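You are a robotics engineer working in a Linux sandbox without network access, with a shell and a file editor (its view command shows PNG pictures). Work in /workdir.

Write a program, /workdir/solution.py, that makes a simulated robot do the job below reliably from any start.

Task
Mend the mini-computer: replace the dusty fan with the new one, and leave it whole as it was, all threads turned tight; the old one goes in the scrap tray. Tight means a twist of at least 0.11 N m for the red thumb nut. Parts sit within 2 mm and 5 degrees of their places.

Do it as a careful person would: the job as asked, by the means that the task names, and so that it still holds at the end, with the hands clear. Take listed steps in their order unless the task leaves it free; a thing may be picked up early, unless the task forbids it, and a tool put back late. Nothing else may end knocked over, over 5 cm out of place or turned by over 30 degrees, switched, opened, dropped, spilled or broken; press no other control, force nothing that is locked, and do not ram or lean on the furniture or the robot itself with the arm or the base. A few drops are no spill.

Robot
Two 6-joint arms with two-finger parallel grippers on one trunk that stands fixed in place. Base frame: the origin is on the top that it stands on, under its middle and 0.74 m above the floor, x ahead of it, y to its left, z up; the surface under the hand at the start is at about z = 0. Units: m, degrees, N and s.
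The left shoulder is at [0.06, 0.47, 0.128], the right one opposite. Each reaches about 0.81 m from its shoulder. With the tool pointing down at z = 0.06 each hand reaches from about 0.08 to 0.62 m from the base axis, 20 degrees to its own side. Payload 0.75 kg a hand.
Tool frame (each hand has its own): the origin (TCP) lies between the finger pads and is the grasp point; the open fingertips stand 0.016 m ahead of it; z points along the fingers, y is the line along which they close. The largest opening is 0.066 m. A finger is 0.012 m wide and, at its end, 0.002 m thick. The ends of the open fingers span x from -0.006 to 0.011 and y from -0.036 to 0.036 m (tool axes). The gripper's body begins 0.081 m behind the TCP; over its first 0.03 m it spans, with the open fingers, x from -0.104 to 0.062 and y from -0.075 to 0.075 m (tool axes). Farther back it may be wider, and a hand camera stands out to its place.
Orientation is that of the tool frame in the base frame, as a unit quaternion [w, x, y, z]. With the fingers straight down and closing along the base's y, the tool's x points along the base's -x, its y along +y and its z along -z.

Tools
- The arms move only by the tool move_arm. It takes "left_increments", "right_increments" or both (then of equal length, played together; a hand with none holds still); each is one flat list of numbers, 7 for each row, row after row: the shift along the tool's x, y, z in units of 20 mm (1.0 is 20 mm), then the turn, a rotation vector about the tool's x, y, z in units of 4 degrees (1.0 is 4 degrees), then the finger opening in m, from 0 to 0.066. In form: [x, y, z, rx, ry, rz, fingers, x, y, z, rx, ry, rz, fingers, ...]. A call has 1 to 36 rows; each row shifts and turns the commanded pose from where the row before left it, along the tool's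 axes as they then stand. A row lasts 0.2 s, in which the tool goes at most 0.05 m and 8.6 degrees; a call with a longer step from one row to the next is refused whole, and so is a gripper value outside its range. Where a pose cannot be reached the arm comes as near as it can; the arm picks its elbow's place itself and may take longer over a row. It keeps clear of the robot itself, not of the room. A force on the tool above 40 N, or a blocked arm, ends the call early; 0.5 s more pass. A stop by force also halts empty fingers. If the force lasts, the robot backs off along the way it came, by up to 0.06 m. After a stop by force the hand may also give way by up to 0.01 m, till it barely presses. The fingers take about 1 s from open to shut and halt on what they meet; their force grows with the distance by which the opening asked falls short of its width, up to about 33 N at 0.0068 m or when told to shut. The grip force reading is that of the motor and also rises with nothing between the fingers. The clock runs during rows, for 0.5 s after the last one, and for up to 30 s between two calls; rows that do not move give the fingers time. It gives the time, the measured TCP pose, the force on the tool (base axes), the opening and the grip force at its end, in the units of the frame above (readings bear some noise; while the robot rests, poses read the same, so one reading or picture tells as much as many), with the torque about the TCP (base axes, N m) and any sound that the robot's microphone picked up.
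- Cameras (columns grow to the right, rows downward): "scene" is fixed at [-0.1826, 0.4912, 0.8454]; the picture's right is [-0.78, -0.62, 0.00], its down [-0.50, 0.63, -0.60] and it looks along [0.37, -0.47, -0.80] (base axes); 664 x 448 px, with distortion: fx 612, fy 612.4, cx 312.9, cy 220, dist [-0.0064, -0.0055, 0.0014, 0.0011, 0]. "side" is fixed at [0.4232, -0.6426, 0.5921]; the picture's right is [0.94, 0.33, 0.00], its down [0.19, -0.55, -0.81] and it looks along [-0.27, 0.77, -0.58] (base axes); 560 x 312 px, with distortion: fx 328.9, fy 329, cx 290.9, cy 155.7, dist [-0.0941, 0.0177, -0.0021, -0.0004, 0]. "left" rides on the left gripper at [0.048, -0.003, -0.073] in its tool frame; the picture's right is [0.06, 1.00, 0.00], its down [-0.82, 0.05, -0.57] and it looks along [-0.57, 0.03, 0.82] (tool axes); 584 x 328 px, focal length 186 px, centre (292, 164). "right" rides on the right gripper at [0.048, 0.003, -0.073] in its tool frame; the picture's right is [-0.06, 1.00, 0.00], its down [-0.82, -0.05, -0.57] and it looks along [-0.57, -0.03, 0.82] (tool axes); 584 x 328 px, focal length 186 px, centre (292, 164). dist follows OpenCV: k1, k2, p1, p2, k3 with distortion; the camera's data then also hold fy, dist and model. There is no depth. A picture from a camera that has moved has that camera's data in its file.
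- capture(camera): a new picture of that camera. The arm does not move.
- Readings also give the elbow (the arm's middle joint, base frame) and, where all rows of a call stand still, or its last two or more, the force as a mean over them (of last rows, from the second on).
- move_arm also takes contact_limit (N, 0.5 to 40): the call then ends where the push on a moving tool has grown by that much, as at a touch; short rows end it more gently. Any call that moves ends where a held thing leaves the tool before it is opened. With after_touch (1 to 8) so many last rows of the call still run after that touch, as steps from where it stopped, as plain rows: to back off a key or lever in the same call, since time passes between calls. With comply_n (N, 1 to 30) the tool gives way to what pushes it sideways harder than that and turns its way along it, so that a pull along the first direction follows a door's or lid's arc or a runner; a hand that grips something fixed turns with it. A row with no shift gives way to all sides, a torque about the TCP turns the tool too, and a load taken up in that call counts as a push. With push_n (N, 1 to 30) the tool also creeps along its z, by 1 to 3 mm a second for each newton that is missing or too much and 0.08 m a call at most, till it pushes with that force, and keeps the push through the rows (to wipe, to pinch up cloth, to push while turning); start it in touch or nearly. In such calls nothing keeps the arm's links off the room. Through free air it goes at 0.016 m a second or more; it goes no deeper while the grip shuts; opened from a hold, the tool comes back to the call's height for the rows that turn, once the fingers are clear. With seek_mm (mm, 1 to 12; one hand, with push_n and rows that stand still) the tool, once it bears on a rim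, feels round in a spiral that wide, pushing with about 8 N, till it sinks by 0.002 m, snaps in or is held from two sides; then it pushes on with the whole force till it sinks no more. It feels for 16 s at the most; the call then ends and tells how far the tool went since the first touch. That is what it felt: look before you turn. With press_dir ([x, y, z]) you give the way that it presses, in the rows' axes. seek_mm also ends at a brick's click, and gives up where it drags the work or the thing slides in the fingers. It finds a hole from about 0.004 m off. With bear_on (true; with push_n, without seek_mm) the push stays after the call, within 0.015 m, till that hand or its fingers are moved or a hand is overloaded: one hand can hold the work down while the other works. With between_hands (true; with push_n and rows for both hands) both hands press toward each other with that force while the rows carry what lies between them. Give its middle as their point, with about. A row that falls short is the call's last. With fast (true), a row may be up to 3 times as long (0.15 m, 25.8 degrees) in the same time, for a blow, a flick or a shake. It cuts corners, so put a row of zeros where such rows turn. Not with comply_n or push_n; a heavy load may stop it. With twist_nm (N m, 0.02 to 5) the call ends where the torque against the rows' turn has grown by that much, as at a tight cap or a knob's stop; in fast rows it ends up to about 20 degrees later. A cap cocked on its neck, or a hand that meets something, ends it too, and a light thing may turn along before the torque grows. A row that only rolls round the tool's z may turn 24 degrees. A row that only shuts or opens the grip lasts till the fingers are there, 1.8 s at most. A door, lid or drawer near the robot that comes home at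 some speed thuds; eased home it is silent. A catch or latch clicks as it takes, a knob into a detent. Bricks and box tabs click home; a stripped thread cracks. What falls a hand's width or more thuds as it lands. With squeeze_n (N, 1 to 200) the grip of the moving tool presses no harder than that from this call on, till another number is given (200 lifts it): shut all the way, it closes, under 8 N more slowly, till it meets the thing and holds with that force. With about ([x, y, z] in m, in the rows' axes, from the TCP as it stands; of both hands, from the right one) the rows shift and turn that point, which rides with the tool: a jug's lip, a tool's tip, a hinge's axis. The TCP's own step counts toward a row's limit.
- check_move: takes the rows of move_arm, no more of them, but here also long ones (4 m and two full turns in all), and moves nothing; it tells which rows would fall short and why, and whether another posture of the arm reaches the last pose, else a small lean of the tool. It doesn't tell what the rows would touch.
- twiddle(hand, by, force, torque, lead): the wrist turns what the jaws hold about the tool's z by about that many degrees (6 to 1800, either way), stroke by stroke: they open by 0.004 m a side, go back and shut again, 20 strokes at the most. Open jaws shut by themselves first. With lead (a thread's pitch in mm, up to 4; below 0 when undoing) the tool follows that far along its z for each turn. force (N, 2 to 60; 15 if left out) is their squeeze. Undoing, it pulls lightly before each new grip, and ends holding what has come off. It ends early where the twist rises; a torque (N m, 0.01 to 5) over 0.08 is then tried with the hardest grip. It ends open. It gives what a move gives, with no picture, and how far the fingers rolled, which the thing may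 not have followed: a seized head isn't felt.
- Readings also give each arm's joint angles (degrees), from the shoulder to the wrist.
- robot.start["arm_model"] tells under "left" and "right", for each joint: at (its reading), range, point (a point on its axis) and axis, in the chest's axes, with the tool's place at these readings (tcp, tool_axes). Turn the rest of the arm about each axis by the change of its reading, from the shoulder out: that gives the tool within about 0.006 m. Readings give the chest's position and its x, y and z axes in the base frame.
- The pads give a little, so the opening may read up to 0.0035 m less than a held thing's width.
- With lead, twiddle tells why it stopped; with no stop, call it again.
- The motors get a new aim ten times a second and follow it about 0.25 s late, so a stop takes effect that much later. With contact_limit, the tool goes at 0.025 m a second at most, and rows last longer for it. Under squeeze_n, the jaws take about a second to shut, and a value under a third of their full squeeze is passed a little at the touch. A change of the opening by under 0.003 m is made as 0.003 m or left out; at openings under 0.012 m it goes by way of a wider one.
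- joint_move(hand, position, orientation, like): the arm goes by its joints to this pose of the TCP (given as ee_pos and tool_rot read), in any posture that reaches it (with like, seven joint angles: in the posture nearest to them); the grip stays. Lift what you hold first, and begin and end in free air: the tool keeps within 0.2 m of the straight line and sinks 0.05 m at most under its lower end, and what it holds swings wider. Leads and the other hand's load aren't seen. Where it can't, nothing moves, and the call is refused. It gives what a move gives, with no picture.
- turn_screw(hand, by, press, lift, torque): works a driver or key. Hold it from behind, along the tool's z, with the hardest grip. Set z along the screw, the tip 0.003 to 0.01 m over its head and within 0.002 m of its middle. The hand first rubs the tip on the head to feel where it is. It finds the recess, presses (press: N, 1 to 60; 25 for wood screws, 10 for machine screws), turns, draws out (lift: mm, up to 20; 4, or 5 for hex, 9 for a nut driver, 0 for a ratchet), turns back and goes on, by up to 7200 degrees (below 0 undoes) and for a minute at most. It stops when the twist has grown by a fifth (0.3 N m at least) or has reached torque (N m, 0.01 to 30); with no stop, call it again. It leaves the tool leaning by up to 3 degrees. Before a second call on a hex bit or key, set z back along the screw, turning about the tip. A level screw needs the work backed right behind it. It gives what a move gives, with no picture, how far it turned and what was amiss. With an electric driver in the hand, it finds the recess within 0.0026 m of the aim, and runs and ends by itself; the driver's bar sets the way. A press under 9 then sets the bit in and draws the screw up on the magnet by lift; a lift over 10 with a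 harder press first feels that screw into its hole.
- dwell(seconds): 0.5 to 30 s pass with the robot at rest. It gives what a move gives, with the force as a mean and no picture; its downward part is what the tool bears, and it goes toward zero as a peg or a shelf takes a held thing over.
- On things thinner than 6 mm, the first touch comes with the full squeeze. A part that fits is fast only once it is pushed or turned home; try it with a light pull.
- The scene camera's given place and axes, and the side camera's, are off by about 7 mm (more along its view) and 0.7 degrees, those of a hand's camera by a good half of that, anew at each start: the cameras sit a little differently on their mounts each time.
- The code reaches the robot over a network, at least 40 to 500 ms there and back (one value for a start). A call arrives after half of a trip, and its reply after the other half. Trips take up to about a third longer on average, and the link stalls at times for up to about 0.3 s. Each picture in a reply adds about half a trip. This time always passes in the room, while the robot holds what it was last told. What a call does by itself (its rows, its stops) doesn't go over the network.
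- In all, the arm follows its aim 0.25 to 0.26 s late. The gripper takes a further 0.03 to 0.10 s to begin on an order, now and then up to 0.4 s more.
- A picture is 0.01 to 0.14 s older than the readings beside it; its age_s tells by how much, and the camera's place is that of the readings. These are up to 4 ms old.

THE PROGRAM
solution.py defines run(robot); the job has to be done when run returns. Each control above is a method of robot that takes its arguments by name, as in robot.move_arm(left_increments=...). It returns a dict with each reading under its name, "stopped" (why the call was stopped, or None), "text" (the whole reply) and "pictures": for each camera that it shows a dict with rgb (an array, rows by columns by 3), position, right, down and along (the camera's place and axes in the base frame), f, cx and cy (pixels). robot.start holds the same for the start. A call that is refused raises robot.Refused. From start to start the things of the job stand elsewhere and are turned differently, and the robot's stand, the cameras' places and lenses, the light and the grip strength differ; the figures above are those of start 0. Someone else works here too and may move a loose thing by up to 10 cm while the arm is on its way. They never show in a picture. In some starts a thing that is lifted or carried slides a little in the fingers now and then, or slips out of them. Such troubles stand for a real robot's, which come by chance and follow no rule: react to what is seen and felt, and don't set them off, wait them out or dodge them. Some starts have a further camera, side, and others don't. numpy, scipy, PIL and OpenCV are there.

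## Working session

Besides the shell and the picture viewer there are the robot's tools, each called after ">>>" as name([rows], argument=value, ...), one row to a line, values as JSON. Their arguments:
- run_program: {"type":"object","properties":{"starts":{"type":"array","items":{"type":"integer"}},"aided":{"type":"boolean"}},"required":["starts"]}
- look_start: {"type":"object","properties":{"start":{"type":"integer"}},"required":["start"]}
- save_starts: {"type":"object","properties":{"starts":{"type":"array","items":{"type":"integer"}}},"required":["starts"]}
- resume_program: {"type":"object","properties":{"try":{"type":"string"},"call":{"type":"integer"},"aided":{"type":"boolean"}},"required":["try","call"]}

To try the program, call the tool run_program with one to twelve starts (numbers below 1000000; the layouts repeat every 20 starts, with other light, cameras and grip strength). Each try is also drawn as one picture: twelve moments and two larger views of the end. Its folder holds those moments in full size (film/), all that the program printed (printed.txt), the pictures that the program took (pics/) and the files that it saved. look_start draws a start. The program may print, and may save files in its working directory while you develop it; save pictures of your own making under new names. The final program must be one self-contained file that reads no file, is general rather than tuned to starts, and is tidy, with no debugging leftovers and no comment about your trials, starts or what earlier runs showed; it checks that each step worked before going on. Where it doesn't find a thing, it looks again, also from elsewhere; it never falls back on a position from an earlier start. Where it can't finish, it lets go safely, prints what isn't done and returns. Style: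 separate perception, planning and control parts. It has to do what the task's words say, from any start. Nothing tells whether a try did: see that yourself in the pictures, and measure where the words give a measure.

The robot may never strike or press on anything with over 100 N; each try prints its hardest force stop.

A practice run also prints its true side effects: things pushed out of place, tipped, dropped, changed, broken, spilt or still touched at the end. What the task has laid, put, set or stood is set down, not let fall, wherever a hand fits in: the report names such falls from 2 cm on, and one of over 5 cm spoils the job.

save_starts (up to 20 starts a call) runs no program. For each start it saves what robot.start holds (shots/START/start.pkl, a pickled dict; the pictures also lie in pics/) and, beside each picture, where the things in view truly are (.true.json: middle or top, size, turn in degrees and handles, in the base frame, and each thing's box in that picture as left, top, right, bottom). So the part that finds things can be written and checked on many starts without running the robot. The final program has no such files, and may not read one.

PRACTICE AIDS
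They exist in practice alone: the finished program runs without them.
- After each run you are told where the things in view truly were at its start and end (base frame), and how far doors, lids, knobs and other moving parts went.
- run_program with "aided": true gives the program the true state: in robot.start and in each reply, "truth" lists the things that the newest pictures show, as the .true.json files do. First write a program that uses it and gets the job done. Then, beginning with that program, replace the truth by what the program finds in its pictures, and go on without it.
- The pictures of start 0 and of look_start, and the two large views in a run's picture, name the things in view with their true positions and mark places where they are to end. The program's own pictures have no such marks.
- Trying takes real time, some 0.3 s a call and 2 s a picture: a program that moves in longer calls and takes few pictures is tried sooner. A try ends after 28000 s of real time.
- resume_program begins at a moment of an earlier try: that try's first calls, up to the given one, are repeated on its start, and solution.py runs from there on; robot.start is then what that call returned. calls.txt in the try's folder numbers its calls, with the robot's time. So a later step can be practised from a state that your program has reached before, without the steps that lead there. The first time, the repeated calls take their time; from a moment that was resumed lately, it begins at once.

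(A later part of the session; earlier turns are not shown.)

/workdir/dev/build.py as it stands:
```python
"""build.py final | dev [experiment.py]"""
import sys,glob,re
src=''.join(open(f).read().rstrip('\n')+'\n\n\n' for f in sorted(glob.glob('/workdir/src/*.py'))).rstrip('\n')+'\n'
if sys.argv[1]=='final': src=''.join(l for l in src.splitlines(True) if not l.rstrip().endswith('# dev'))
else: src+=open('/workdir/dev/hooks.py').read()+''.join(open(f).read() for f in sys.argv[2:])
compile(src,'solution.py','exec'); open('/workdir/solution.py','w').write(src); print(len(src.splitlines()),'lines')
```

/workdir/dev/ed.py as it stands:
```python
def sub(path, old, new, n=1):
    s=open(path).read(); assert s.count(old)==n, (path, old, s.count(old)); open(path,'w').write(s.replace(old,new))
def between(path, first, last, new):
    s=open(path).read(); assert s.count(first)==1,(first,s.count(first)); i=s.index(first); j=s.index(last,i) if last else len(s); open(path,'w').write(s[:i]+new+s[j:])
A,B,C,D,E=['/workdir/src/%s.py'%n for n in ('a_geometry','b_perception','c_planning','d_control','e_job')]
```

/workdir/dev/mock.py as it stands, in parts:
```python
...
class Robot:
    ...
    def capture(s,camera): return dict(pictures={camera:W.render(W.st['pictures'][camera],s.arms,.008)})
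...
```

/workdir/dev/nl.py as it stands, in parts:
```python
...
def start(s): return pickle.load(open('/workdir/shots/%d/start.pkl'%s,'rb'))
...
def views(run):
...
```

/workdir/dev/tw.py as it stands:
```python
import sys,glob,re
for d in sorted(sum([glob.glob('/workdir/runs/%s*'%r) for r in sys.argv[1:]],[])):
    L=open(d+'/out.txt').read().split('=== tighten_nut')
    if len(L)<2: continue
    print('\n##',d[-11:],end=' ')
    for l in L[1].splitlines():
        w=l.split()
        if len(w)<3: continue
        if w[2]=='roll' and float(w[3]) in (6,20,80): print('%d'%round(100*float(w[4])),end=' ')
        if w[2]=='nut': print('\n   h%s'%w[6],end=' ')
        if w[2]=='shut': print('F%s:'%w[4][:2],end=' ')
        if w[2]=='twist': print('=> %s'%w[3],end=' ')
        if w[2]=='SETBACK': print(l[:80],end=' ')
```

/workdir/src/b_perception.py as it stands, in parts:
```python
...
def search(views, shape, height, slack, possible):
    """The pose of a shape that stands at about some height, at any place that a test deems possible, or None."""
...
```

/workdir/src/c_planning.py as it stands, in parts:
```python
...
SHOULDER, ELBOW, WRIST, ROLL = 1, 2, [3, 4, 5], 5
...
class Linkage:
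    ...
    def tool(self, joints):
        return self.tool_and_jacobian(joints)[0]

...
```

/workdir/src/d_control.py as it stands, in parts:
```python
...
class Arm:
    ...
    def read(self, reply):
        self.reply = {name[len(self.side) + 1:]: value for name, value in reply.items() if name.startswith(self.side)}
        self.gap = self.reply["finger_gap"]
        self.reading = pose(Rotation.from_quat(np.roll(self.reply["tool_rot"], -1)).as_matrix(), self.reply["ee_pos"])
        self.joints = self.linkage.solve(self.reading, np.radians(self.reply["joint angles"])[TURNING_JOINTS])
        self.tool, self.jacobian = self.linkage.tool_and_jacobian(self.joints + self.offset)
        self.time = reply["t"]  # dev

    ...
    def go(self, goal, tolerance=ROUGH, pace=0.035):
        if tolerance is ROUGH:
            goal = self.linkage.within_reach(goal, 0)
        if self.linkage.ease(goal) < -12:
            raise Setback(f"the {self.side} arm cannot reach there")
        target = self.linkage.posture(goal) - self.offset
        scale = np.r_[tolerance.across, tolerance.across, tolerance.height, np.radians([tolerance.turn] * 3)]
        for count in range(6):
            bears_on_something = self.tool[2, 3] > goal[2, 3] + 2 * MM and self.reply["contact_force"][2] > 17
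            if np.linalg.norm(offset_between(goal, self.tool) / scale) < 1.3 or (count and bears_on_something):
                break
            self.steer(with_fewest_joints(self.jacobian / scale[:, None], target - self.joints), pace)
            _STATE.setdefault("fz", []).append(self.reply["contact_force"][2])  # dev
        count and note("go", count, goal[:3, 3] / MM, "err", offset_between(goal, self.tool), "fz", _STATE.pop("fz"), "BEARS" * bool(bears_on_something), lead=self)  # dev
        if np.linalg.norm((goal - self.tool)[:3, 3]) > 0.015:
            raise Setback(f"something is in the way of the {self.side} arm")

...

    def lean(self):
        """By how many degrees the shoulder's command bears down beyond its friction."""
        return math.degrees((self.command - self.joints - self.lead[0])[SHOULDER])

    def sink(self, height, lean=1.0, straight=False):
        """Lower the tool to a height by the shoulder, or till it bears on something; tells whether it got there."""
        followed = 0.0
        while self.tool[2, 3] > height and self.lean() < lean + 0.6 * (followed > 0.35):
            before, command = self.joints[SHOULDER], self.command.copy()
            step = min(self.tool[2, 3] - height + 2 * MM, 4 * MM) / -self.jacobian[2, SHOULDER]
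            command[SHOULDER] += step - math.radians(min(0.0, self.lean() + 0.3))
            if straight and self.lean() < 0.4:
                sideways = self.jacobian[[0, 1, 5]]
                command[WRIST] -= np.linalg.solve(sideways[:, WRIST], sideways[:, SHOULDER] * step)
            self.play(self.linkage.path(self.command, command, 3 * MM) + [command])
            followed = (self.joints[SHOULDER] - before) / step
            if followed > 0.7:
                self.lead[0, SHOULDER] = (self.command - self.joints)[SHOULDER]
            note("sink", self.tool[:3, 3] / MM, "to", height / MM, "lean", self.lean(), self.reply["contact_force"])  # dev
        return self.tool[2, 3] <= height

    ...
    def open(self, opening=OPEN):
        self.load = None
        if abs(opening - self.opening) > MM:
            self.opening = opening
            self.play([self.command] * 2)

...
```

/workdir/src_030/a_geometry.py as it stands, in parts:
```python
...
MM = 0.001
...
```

```bash
cd /workdir && grep -B16 -A14 "SETBACK" runs/037_start75/out.txt | grep -v TEXT | cut -c1-230; python3 dev/tw.py 037 2>/dev/null | tail -14
```

```text
159 275 held dusty fan 0.90 101 <1.5 -0.0 20.0 y0.0 t0.3,0.2>
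159 275 see scrap tray 1.00 37 <251.4 304.4 0.5 y79.6 t-0.2,-0.1> v26
160 282 l go 1 [235.82 304.1  103.23] err [-1.54 -0.08 -0.49  0.18  0.3  -0.04] fz [0.0]  cj [ 0.33 -1.43  0.09  0.1   0.03  0.26]
161 282 held dusty fan 0.93 104 <1.5 0.0 20.0 y-0.1 t0.0,0.4>
161 282 see scrap tray 1.00 44 <252.4 305.6 0.2 y80.3 t0.0,0.1> v27
162 284 l go 1 [253.78 305.33  67.97] err [ 0.68  1.03 -2.49  0.43  0.41  0.32] fz [4.7]  cj [-0.22  0.13 -0.01 -0.11  0.05  0.28]
163 284 held dusty fan 0.90 105 <2.3 0.1 26.4 y-0.2 t-0.2,5.0>
164 287 l go 1 [252.43 305.59  39.46] err [-0.32 -0.07  0.96 -0.04 -0.03  0.09] fz [5.6]  cj [ 0.39 -0.08 -0.03 -0.1   0.24  0.4 ]
165 288 sink [251.35 306.75  34.54] to 17.46 lean 0.00 [0.0, 0.3, 4.7]
166 289 sink [250.66 307.64  31.39] to 17.46 lean 0.00 [-1.7, 1.1, 4.4]
167 291 sink [250.36 307.65  30.47] to 17.46 lean 0.71 [-2.8, 5.8, 15.0]
168 292 sink [250.25 307.54  29.15] to 17.46 lean 1.22 [-4.3, 7.3, 18.2]
169 293 sink [250.26 307.63  26.41] to 17.46 lean 0.00 [-5.2, 6.8, 21.9]
170 294 sink [250.27 307.54  24.19] to 17.46 lean 0.35 [-4.6, 4.7, 24.6]
171 295 sink [249.88 307.64  22.06] to 17.46 lean 0.73 [-2.6, 1.3, 27.3]
172 297 t: 296.7 | left joints allow a turn about the tool's z of: [210.0, -140.0] | stops so far: 1, the hardest at 40 N | stopped in row 3 (left hand): the force on the tool passed its limit at 40 N (the readings are from after 
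173 298 SETBACK the left arm stopped short: stopped in row 3 (left hand): the force on the tool passed its limit at 40 N (the readings are from after the stop); the commanded pose is now the measured one
173 298 === setback173
174 300 l go 1 [249.87 307.52  41.95] err [ 0.46 -1.39  2.41 -0.02  0.06 -0.47] fz [-9.8]  cj [-0.11 -1.56 -0.6   0.21  0.15 -0.17]
175 303 l go 1 [249.41 308.91 111.64] err [ 1.16 -0.94  0.4   0.07  0.04 -0.34] fz [-9.5]  cj [-0.21 -1.25 -0.96  0.18  0.28 -0.48]
175 303 spot for dusty fan <180.0 160.0 0.0 y0.0 t0.0,0.0>
177 307 l go 2 [180.   160.   111.64] err [-1.74 -0.33  3.08 -0.62 -0.22  0.38] fz [-2.9, -1.3]  cj [ 0.12 -1.91  0.13 -0.21 -0.23  0.26]
178 310 l go 1 [180.   160.    71.46] err [ 0.64 -0.65 -0.44  0.28  0.25 -0.06] fz [4.8]  cj [ 0.08  0.2  -0.26  0.    0.11 -0.2 ]
179 310 held dusty fan 0.43 49 <0.3 0.8 19.7 y-0.7 t-0.5,3.6>
180 312 l go 1 [180.   160.    36.46] err [ 0.06  1.61  0.13  0.07 -0.05  0.43] fz [5.6]  cj [ 0.07 -0.01  0.   -0.11  0.14  0.26]
181 314 sink [179.03 160.59  31.67] to 14.46 lean 0.00 [-0.1, 1.0, 2.7]
182 315 sink [177.95 161.97  27.54] to 14.46 lean 0.00 [-1.2, 1.6, 3.3]
183 316 sink [177.64 163.76  22.77] to 14.46 lean 0.00 [-1.1, 2.5, 3.0]
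184 317 sink [177.03 164.86  18.82] to 14.46 lean 0.00 [0.1, 1.4, 3.4]
185 318 sink [177.34 164.86  18.12] to 14.46 lean 0.59 [-1.8, 2.0, 9.6]
186 320 sink [177.33 164.75  18.02] to 14.46 lean 1.19 [-4.8, 10.0, 16.3]
   h51.6 F21: 6 0 1 2 
   h50.9 F22: 1 2 0 8 2 8 4 10 2 4 4 7 2 0 0 1 
   h50.3 F22: 2 2 -2 6 4 4 5 8 3 8 4 16 
   h49.9 F22: 9 10 11 6 16 16 23 => 0.12 
   h49.8 F22: 23 
   h49.8 F22: 9 5 19 28 20 7 12 => 0.17 
## 037_start91 3 5 0 3 4 3 4 1 
   h53.8 F22: 1 3 2 2 
   h53.3 F23: 2 4 4 6 
   h52.6 F22: 1 5 -1 3 
   h52.2 F22: 6 1 5 1 
   h51.4 F22: 5 3 4 3 4 1 -2 1 3 2 1 5 -2 4 2 1 
   h50.9 F23: 9 3 1 5 5 5 4 1 4 1 6 2 17 
   h50.4 F22: 8 13 19 25 25 23 24 => 0.22 
```

```bash
cd /workdir && python3 - <<'E'
import glob,re,numpy as np
rows=[]
for f in sorted(glob.glob('runs/037_*/out.txt')+glob.glob('runs/031_*/out.txt')+glob.glob('runs/027_*/out.txt')):
    step=''; seq=[]
    for l in list(open(f))+['x']:
        if '===' in l and 'setback' not in l: step=l.split()[-1]
        m=re.search(r'sink \[(.*?)\] to (\S+) lean (\S+) \[(.*?)\]',l)
        if m: seq.append((float(m.group(1).split()[2]),float(m.group(4).split(',')[2])))
        elif seq and 'stir' not in l:
            rows.append((f[5:16],step,seq)); seq=[]
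for step in sorted({r[1] for r in rows}):
    mx=np.array([max(s[1] for s in r[2]) for r in rows if r[1]==step]); print(step,len(mx),'max force quantiles',np.percentile(mx,[10,50,90,100]).round())
for run,step,seq in rows:
    k=next((i for i,s in enumerate(seq) if s[1]>20),None)
    if k is not None and seq[k][0]-seq[-1][0]>0.8: print(run,step,seq[max(0,k-2):])
E
grep -n "twist\|=== with" runs/037_start82/out.txt runs/037_start7[2-9]/out.txt | grep twist | awk '{print $1,$4}' | sed 's/runs.037_start//; s/.out.txt:[0-9]*:/ call /' | tr '\n' ';'
cat > solution.py <<'E'
import numpy as np
def nut(robot, hand):
    t = {x['name']: x for x in robot.capture(camera=hand)['truth']}
    return t['red thumb nut']['yaw'] - t['finned lid']['yaw']
def run(robot):
    hand = min(('left', 'right'), key=lambda h: robot.start[h + '_finger_gap'])
    move = lambda rows, **k: robot.move_arm(**{hand + '_increments': rows}, **k)
    print(hand, 'nut yaw', nut(robot, hand))
    for torque in (.11, .11, .14, .18):
        move([0, 0, 0, 0, 0, 0, .036] * 3); move([0, 0, 0, 0, 0, -4, .036] * 2); move([0, 0, 0, 0, 0, .5, .036] * 2)
        a = move([0, 0, 0, 0, 0, 0, 0] * 2, squeeze_n=200); before = nut(robot, hand)
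        r = move([0, 0, 0, 0, 0, .25, 0] * 36, twist_nm=torque)
        print(torque, 'nut', before, '->', nut(robot, hand), 'wrist', round(r[hand + '_joint angles'][6] - a[hand + '_joint angles'][6], 1), r['stopped'])
E
```

```text
fit_new_fan 29 max force quantiles [12. 15. 19. 22.]
lay_new_fan_ready 11 max force quantiles [ 9. 14. 15. 16.]
put_lid_on 30 max force quantiles [ 9. 14. 20. 22.]
put_nut_on 32 max force quantiles [10. 14. 18. 22.]
scrap_old_fan 32 max force quantiles [13. 19. 22. 34.]
take_lid_off 29 max force quantiles [10. 15. 20. 23.]
take_nut_off 29 max force quantiles [ 9. 14. 20. 36.]
031_start70 take_nut_off [(22.39, 6.8), (22.29, 17.3), (21.2, 21.5), (18.33, 22.0), (17.14, 27.9), (17.15, 36.3)]
037_start75 scrap_old_fan [(30.47, 15.0), (29.15, 18.2), (26.41, 21.9), (24.19, 24.6), (22.06, 27.3)]
82 call 446 0.26;72 call 387 0.20;73 call 441 0.23;74 call 447 0.05;74 call 471 0.21;75 call 488 0.22;76 call 394 0.22;77 call 423 0.20;78 call 418 0.20;79 call 435 0.02;79 call 455 0.17;
```

```bash
cd /workdir && grep -h twist runs/037_start87/out.txt; python3 - <<'E'
exec(open('/workdir/dev/ed.py').read())
sub(D,'''            followed = (self.joints[SHOULDER] - before) / step
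''','''            followed = 0.0 if self.presses() else (self.joints[SHOULDER] - before) / step
''')
sub(D,'''            bears_on_something = self.tool[2, 3] > goal[2, 3] + 2 * MM and self.reply["contact_force"][2] > 17
''','''            bears_on_something = self.tool[2, 3] > goal[2, 3] + 2 * MM and self.presses()
''')
sub(D,'''    def lean(self):
''','''    def presses(self):
        """Whether the tool reads more upward force than the joints' friction accounts for."""
        return self.reply["contact_force"][2] > 17

    def lean(self):
''')
E
```

```text
409 656 twist 0.12 idle 0.04
427 671 twist 0.17 idle 0.04
```

>>> resume_program(try="037_start79", call=455, aided=true)

```text
start 79: the program ran to its end; ended at 745 s after 29 calls; force stops 0; side effects: pc nut is still touched; picture: runs/038_start79/film.png
truly, at the start (base frame, m): mini-computer middle [0.241, -0.045, 0.029], turned -71.0 degrees; new fan middle [0.368, -0.152, 0.013], turned -158.0 degrees; finned lid middle [0.241, -0.045, 0.046], turned -71.0 degrees; red thumb nut middle [0.255, -0.083, 0.058], turned -71.0 degrees; scrap top [0.258, 0.323, 0.004], turned -76.0 degrees; new parts tray middle [0.321, -0.225, 0.008], turned -89.0 degrees; mini-computer leaflet middle [0.529, -0.003, 0.133], turned -89.0 degrees; scrap tray middle [0.258, 0.323, 0.014], turned -76.0 degrees
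truly, at the end (base frame, m): mini-computer middle [0.241, -0.047, 0.029], turned -71.0 degrees; new fan middle [0.236, -0.032, 0.029], turned -161.0 degrees; finned lid middle [0.241, -0.047, 0.046], turned -71.0 degrees; red thumb nut middle [0.254, -0.085, 0.058], turned -17.0 degrees; dusty fan middle [0.255, 0.324, 0.01], turned 14.0 degrees; scrap top [0.258, 0.323, 0.004], turned -76.0 degrees; new parts tray middle [0.321, -0.225, 0.008], turned -89.0 degrees; scrap tray middle [0.258, 0.323, 0.014], turned -76.0 degrees; mini-computer leaflet middle [0.529, -0.003, 0.133], turned -89.0 degrees
right nut yaw 61.0
0.11 nut 61.0 -> 60.0 wrist 0.9 stopped in row 4 (right hand): the torque grew by the amount asked; the commanded pose is now the measured one
0.11 nut 60.0 -> 59.0 wrist 1.2 stopped in row 3 (right hand): the torque grew by the amount asked; the commanded pose is now the measured one
0.14 nut 59.0 -> 58.0 wrist 1.3 stopped in row 4 (right hand): the torque grew by the amount asked; the commanded pose is now the measured one
0.18 nut 58.0 -> 54.0 wrist 5.4 stopped in row 8 (right hand): the torque grew by the amount asked; the commanded pose is now the measured one
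```

```bash
cd /workdir && grep -n "presses" src/d_control.py && cat > solution.py <<'E'
import numpy as np
def nut(robot, hand):
    t = {x['name']: x for x in robot.capture(camera=hand)['truth']}
    return t['red thumb nut']['yaw'] - t['finned lid']['yaw']
def run(robot):
    hand = min(('left', 'right'), key=lambda h: robot.start[h + '_finger_gap'])
    move = lambda rows, **k: robot.move_arm(**{hand + '_increments': rows}, **k)
    print(hand, 'nut yaw', nut(robot, hand))
    for torque in (.08, .11, .13, .15, .17, .20, .23):
        move([0, 0, 0, 0, 0, 0, .036] * 3); move([0, 0, 0, 0, 0, -3, .036]); move([0, 0, 0, 0, 0, .5, .036] * 2)
        a = move([0, 0, 0, 0, 0, 0, 0] * 2, squeeze_n=200); before = nut(robot, hand)
        r = move([0, 0, 0, 0, 0, .1, 0] * 36, twist_nm=torque)
        print(torque, 'nut', before, '->', nut(robot, hand), 'wrist', round(r[hand + '_joint angles'][6] - a[hand + '_joint angles'][6], 1), str(r['stopped'])[:70])
E
```

```text
137:            bears_on_something = self.tool[2, 3] > goal[2, 3] + 2 * MM and self.presses()
210:        """Put each command in the middle of its friction, so that the arm neither presses nor creeps."""
236:    def presses(self):
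255:            followed = 0.0 if self.presses() else (self.joints[SHOULDER] - before) / step
```

>>> resume_program(try="037_start87", call=427, aided=true)

```text
start 87: the program ran to its end; ended at 756 s after 50 calls; force stops 0; side effects: pc nut is still touched; picture: runs/039_start87/film.png
truly, at the start (base frame, m): mini-computer middle [0.203, 0.014, 0.029], turned 61.0 degrees; new fan middle [0.093, 0.287, 0.013], turned 104.0 degrees; finned lid middle [0.203, 0.014, 0.046], turned 61.0 degrees; red thumb nut middle [0.223, 0.049, 0.058], turned 61.0 degrees; scrap top [0.04, -0.24, 0.004], turned 116.0 degrees; scrap tray middle [0.04, -0.24, 0.014], turned 116.0 degrees; new parts tray middle [0.017, 0.291, 0.008], turned 78.0 degrees
truly, at the end (base frame, m): mini-computer middle [0.204, 0.018, 0.029], turned 62.0 degrees; new fan middle [0.196, 0.004, 0.029], turned -28.0 degrees; finned lid middle [0.204, 0.018, 0.046], turned 63.0 degrees; red thumb nut middle [0.222, 0.053, 0.058], turned -136.0 degrees; dusty fan middle [0.038, -0.245, 0.01], turned 26.0 degrees; scrap top [0.039, -0.239, 0.004], turned 116.0 degrees; new parts tray middle [0.017, 0.291, 0.008], turned 78.0 degrees; scrap tray middle [0.039, -0.239, 0.014], turned 116.0 degrees; mini-computer leaflet middle [-0.169, 0.024, 0.133], turned 91.0 degrees
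left nut yaw -187.0
0.08 nut -187.0 -> -187.0 wrist -0.3 stopped in row 4 (left hand): the torque grew by the amount asked; the
0.11 nut -187.0 -> -187.0 wrist -0.4 stopped in row 4 (left hand): the torque grew by the amount asked; the
0.13 nut -188.0 -> -188.0 wrist -0.8 stopped in row 5 (left hand): the torque grew by the amount asked; the
0.15 nut -188.0 -> -190.0 wrist -9.5 stopped in row 27 (left hand): the torque grew by the amount asked; th
0.17 nut -190.0 -> -192.0 wrist -11.3 stopped in row 32 (left hand): the torque grew by the amount asked; th
0.2 nut -192.0 -> -195.0 wrist -13.6 None
0.23 nut -195.0 -> -199.0 wrist -13.4 None
```

```bash
cd /workdir && sed -n '/=== tighten_nut/,$p' runs/037_start87/out.txt | grep "roll\|shut\| nut \|twist" | tail -42 | cut -c1-80 | awk '{printf "%s | ", $0} NR%3==0{print ""}'; python3 - <<'E'
import glob,re,numpy as np,pickle
for f in sorted(glob.glob('/workdir/runs/037_*/out.txt')):
    t=open(f).read().split('=== tighten_nut')[1]
    a=np.array([(float(m[1]),float(m[2])) for m in re.findall(r'roll (6|20|80) (\S+) (\S+)',t)])
    k=np.polyfit(a[:,1],a[:,0],1); print(f[18:25],'twist = %.3f lag + %.3f; sd %.3f'%(*k,np.std(a[:,0]-np.polyval(k,a[:,1]))),'idle lag',np.median(a[:8,1]),'sd %.2f'%np.std(a[1:8,1]),'last lags',a[-7:,1], 'twists',a[-7:,0])
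E
```

```text
378 624 roll 20 0.01 -0.33 18.70 | 380 629 roll -320.80 -0.02 1.10 35.60 | 381 629 nut 0.84 <40.0 0.1 50.3 y-0.0 t-0.0,0.1> | 
383 632 shut 19.10 22.20 [216.23  49.44  72.76] | 384 633 roll 20 0.02 -0.34 19.10 | 385 633 roll 20 0.02 -0.19 19.10 | 
386 634 roll 20 -0.02 -0.33 19.10 | 387 635 roll 20 0.06 -0.15 19.10 | 388 636 roll 20 0.04 0.02 19.10 | 
389 636 roll 20 0.04 -0.50 19.10 | 390 637 roll 20 0.05 -0.46 19.10 | 391 638 roll 20 0.08 -0.42 19.10 | 
392 639 roll 20 0.03 -0.28 19.10 | 393 640 roll 20 0.08 -0.58 19.10 | 394 640 roll 20 0.04 -0.73 19.10 | 
395 641 roll 20 0.16 -0.84 19.10 | 397 645 roll -241.01 0.04 1.04 36.00 | 398 645 nut 0.85 <40.0 0.1 49.9 y-0.0 t-0.0,0.1> | 
402 650 shut 19.10 22.00 [216.38  50.28  71.14] | 403 651 roll 6 0.09 -0.46 19.10 | 404 652 roll 6 0.10 -0.49 19.10 | 
405 653 roll 6 0.11 -0.49 18.70 | 406 653 roll 6 0.06 -0.41 18.70 | 407 654 roll 6 0.16 -0.61 18.50 | 
408 655 roll 6 0.16 -0.75 18.50 | 409 656 roll 6 0.23 -0.79 18.50 | 409 656 twist 0.12 idle 0.04 | 
411 658 roll -42.69 0.02 1.21 35.60 | 412 658 nut 0.83 <40.0 0.1 49.8 y0.0 t-0.0,0.1> | 414 660 shut 18.90 22.10 [216.37  50.51  71.4 ] | 
415 661 roll 20 0.23 -1.05 18.90 | 417 663 roll -20.74 -0.01 1.16 35.80 | 418 663 nut 0.84 <40.0 0.1 49.8 y-0.0 t-0.0,0.1> | 
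420 666 shut 19.10 22.40 [216.21  50.49  71.59] | 421 666 roll 6 0.09 -0.43 18.90 | 422 667 roll 6 0.05 -0.27 18.70 | 
423 668 roll 6 0.19 -0.81 18.50 | 424 668 roll 6 0.28 -1.26 18.70 | 425 669 roll 6 0.20 -0.91 18.90 | 
426 670 roll 6 0.07 -0.34 18.50 | 427 671 roll 6 0.12 -0.66 18.40 | 427 671 twist 0.17 idle 0.04 | 
start72 twist = 0.155 lag + 0.006; sd 0.054 idle lag 0.26 sd 0.26 last lags [0.31 0.64 0.64 0.94 0.67 0.26 0.57] twists [0.23 0.27 0.25 0.24 0.2  0.11 0.11]
start73 twist = -0.118 lag + -0.055; sd 0.054 idle lag -0.51 sd 0.15 last lags [-1.27 -1.24 -1.39 -1.06 -0.69 -0.78 -1.13] twists [0.22 0.26 0.26 0.11 0.1  0.12 0.2 ]
start74 twist = -0.087 lag + 0.025; sd 0.057 idle lag 0.195 sd 0.14 last lags [ 0.11 -0.07 -0.51 -0.43 -0.51 -0.63 -0.02] twists [0.12 0.1  0.17 0.17 0.22 0.27 0.2 ]
start75 twist = 0.143 lag + 0.052; sd 0.048 idle lag -0.43 sd 0.12 last lags [ 0.06 -0.37 -0.12  0.45  0.28  0.75  0.3 ] twists [0.11 0.09 0.01 0.25 0.23 0.3  0.16]
start76 twist = -0.160 lag + -0.043; sd 0.048 idle lag -0.36 sd 0.18 last lags [-0.63 -0.77 -1.19 -1.45 -1.08 -0.78 -0.93] twists [0.15 0.18 0.25 0.26 0.21 0.12 0.11]
start77 twist = 0.161 lag + -0.033; sd 0.051 idle lag 0.16 sd 0.06 last lags [0.4  0.19 0.88 0.82 0.97 0.91 0.5 ] twists [0.11 0.   0.23 0.2  0.26 0.21 0.17]
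start78 twist = -0.122 lag + 0.036; sd 0.059 idle lag 0.030000000000000002 sd 0.20 last lags [-0.21 -0.32 -0.46 -0.65 -0.43 -0.49 -0.23] twists [0.16 0.2  0.24 0.3  0.18 0.21 0.12]
start79 twist = 0.147 lag + -0.042; sd 0.038 idle lag 0.3 sd 0.11 last lags [0.85 0.93 0.5  1.09 1.41 1.34 1.31] twists [0.17 0.17 0.07 0.21 0.2  0.24 0.21]
start82 twist = -0.190 lag + -0.028; sd 0.043 idle lag 0.03 sd 0.24 last lags [-0.83 -1.31 -1.01 -1.45 -0.99 -0.53 -0.69] twists [0.22 0.28 0.22 0.28 0.22 0.07 0.12]
start84 twist = -0.178 lag + -0.063; sd 0.052 idle lag -0.32499999999999996 sd 0.10 last lags [-1.47 -1.53 -1.71 -1.49 -1.53 -1.48 -0.98] twists [0.26 0.26 0.28 0.31 0.32 0.22 0.11]
start87 twist = -0.159 lag + -0.002; sd 0.045 idle lag -0.195 sd 0.09 last lags [-0.43 -0.27 -0.81 -1.26 -0.91 -0.34 -0.66] twists [0.09 0.05 0.19 0.28 0.2  0.07 0.12]
start91 twist = -0.118 lag + 0.010; sd 0.056 idle lag -0.01 sd 0.14 last lags [-0.17 -0.27 -0.61 -0.99 -0.83 -0.87 -0.51] twists [0.08 0.13 0.19 0.25 0.25 0.23 0.24]
```

```bash
cd /workdir && python3 - <<'E'
import glob,pickle,re
for d in sorted(glob.glob('/workdir/runs/037_*')):
    t=open(d+'/out.txt').read(); c0=int(re.search(r'(\d+) \d+ === tighten_nut',t).group(1))
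    V=[v for v in pickle.load(open(d+'/views.pkl','rb')) if v['call']>c0]
    g=lambda v,n:next(x['yaw'] for x in v['truth'] if x['name']==n)
    print(d[-7:],[(v['call'],int((g(v,'red thumb nut')-g(v,'finned lid'))%360)) for v in V][-5:])
E
cat > solution.py <<'E'
import numpy as np
def run(robot):
    hand = min(('left', 'right'), key=lambda h: robot.start[h + '_finger_gap'])
    move = lambda rows, **k: robot.move_arm(**{hand + '_increments': rows}, **k)
    out = open('curve.txt', 'w')
    def step(angle):
        r = move([0, 0, 0, 0, 0, angle / 4, 0]); tw = [r[hand + '_moment'][2]] + [robot.dwell(seconds=.5)[hand + '_moment'][2] for _ in range(2)]
        t = {x['name']: x for x in robot.capture(camera=hand)['truth']}
        print(r[hand + '_joint angles'][6], (t['red thumb nut']['yaw'] - t['finned lid']['yaw']) % 360, t['finned lid']['yaw'], round(np.mean(tw), 3), r[hand + '_finger_gap'], [l for l in r['text'].split('\n') if 'crack' in l or 'sound' in l], file=out, flush=True)
    move([0, 0, 0, 0, 0, 0, 0] * 2, squeeze_n=200)
    for _ in range(7): step(20)
    for _ in range(44): step(4)
    move([0, 0, 0, 0, 0, 0, .036] * 3); move([0, 0, 0, 0, 0, -5, .036] * 8); move([0, 0, 0, 0, 0, 0, 0] * 2, squeeze_n=200)
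    for _ in range(25): step(4)
    print('back', file=out)
    for _ in range(20): step(-4)
E
```

```text
start72 [(317, 278), (327, 317), (336, 359), (358, 39), (377, 141)]
start73 [(369, 152), (380, 195), (390, 233), (411, 273), (427, 163)]
start74 [(399, 339), (423, 22), (437, 262), (450, 220), (462, 124)]
start75 [(408, 309), (417, 349), (441, 36), (463, 75), (479, 251)]
start76 [(326, 265), (341, 303), (352, 352), (361, 31), (379, 136)]
start77 [(352, 276), (362, 315), (372, 355), (393, 39), (412, 139)]
start78 [(356, 290), (365, 334), (375, 14), (386, 58), (408, 138)]
start79 [(397, 120), (420, 163), (426, 144), (438, 103), (444, 84)]
start82 [(388, 68), (397, 108), (407, 148), (428, 193), (435, 155)]
start84 [(364, 322), (373, 2), (383, 43), (401, 152), (414, 139)]
start87 [(360, 47), (381, 86), (398, 207), (412, 182), (418, 177)]
start91 [(380, 321), (389, 359), (404, 42), (425, 83), (444, 184)]
```

>>> resume_program(try="037_start87", call=383, aided=true)

```text
start 87: the program ran to its end; ended at 921 s after 388 calls; force stops 0; side effects: pc nut is still touched; picture: runs/040_start87/film.png
truly, at the start (base frame, m): mini-computer middle [0.203, 0.014, 0.029], turned 61.0 degrees; new fan middle [0.093, 0.287, 0.013], turned 104.0 degrees; finned lid middle [0.203, 0.014, 0.046], turned 61.0 degrees; red thumb nut middle [0.223, 0.049, 0.058], turned 61.0 degrees; scrap top [0.04, -0.24, 0.004], turned 116.0 degrees; scrap tray middle [0.04, -0.24, 0.014], turned 116.0 degrees; new parts tray middle [0.017, 0.291, 0.008], turned 78.0 degrees
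truly, at the end (base frame, m): mini-computer middle [0.205, 0.019, 0.029], turned 62.0 degrees; new fan middle [0.197, 0.005, 0.029], turned -28.0 degrees; finned lid middle [0.205, 0.019, 0.046], turned 62.0 degrees; red thumb nut middle [0.223, 0.054, 0.058], turned -110.0 degrees; dusty fan middle [0.038, -0.245, 0.01], turned 26.0 degrees; scrap top [0.039, -0.239, 0.004], turned 116.0 degrees; new parts tray middle [0.017, 0.291, 0.008], turned 78.0 degrees; scrap tray middle [0.039, -0.239, 0.014], turned 116.0 degrees; mini-computer leaflet middle [-0.169, 0.024, 0.133], turned 91.0 degrees
```

```bash
cd /workdir && awk '{printf "%s %s %s %s%s | ", $1,$2,$3,$4,($6=="[]"?"":$6 $7 $8 $9)} NR%5==0{print ""}' runs/040_start87/curve.txt
```

```text
139.7 66.0 62.0 0.073 | 119.4 46.0 62.0 0.02 | 99.5 26.0 62.0 0.06 | 79.7 6.0 62.0 0.067 | 59.7 346.0 62.0 0.033 | 
39.4 326.0 62.0 0.037 | 19.6 306.0 62.0 0.047 | 15.6 302.0 62.0 0.07 | 11.3 298.0 62.0 0.033 | 7.5 294.0 62.0 0.063 | 
3.6 290.0 62.0 0.06 | -0.4 286.0 62.0 0.083 | -4.4 282.0 62.0 0.05 | -8.4 278.0 62.0 0.083 | -12.4 274.0 62.0 0.077 | 
-16.3 270.0 62.0 0.077 | -20.7 266.0 62.0 0.077 | -24.6 262.0 62.0 0.083 | -28.5 258.0 62.0 0.09 | -32.3 254.0 62.0 0.083 | 
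-36.2 250.0 62.0 0.067 | -40.4 246.0 62.0 0.037 | -44.4 242.0 62.0 0.087 | -48.5 238.0 62.0 -0.007 | -52.3 234.0 62.0 0.077 | 
-56.2 229.0 63.0 0.093 | -60.4 225.0 63.0 0.077 | -64.2 221.0 63.0 0.08 | -68.3 217.0 63.0 0.093 | -72.4 213.0 63.0 0.023 | 
-76.3 209.0 63.0 0.097 | -80.2 205.0 63.0 0.023 | -84.3 201.0 63.0 0.027 | -88.0 198.0 63.0 0.12 | -91.9 194.0 63.0 0.147 | 
-95.7 190.0 63.0 0.143 | -99.8 186.0 63.0 0.183 | -103.9 186.0 63.0 0.157 | -108.0 186.0 63.0 0.08 | -112.0 186.0 63.0 0.073 | 
-115.9 183.0 63.0 0.18 | -119.6 180.0 63.0 0.193 | -123.4 177.0 63.0 0.197 | -127.3 173.0 63.0 0.23 | -131.2 169.0 63.0 0.267 | 
-135.4 166.0 63.0 0.187 | -139.2 165.0 63.0 0.217 | -143.5 164.0 63.0 0.183 | -147.4 163.0 63.0 0.243 | -152.2 163.0 63.0 0.123 | 
-156.2 163.0 63.0 0.057 | -0.1 162.0 63.0 0.15 | -4.2 162.0 63.0 0.177 | -8.2 162.0 63.0 0.137 | -12.4 162.0 63.0 0.093 | 
-15.8 162.0 63.0 0.177 | -19.9 161.0 63.0 0.16 | -23.5 160.0 63.0 0.233 | -27.4 159.0 63.0 0.293 | -31.7 158.0 63.0 0.2 | 
-35.6 158.0 63.0 0.173 | -39.8 157.0 63.0 0.203 | -44.3 157.0 63.0 0.08 | -47.9 157.0 63.0 0.127 | -51.6 157.0 63.0 0.19 | 
-55.4 156.0 63.0 0.2 | -59.2 155.0 63.0 0.27 | -63.3 154.0 63.0 0.27 | -67.5 153.0 63.0 0.18 | -71.6 153.0 63.0 0.207 | 
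-76.1 153.0 63.0 0.13 | -79.9 153.0 63.0 0.103 | -84.4 153.0 63.0 0.087 | -87.6 152.0 63.0 0.237 | -91.4 152.0 62.0 0.203 | 
-95.5 151.0 62.0 0.19 | back    | -93.5 151.0 62.0 -0.04 | -90.0 152.0 62.0 -0.093 | -86.4 153.0 62.0 -0.2 | 
-82.6 154.0 62.0 -0.223 | -78.4 156.0 62.0 -0.173 | -74.3 157.0 62.0 -0.187 | -69.9 158.0 62.0 -0.15 | -66.1 159.0 62.0 -0.137 | 
-62.0 159.0 62.0 -0.14 | -57.7 159.0 62.0 -0.103 | -53.6 160.0 62.0 -0.083 | -49.9 161.0 62.0 -0.163 | -46.6 162.0 62.0 -0.233 | 
-42.3 165.0 62.0 -0.213 | -38.0 168.0 62.0 -0.163 | -34.5 172.0 62.0 -0.247 | -30.2 176.0 62.0 -0.12 | -26.2 180.0 62.0 -0.22 | 
-22.2 184.0 62.0 -0.157 | -17.9 188.0 62.0 -0.137 | 
```

```bash
cd /workdir && python3 dev/build.py final && awk 'length>120{print FNR": "length}' solution.py; grep -n "# dev\|note(\|checkpoint\|_STATE\|open(\|pickle\|truth" solution.py; timeout 300 python3 dev/mock.py 200 224 | cut -c1-250; cp solution.py final_041.py; rm -rf src_041; cp -r src src_041; md5sum solution.py
```

```text
1598 lines
1059:    def open(self, opening=OPEN):
1272:        arm.open(part.opening)
1282:        arm.open()
1307:        arm.open(min(Arm.OPEN, part.width + 0.014))
1417:        arm.open(THE_NUT.opening)
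1464:            arm.open()
1535:        arm.open(THE_NUT.opening)
done 24 of 24 with hits 0 setbacks 3 cpu 5.983156373103459
484494c8a68dd49dbfdf112d98ea3ff1  solution.py
```

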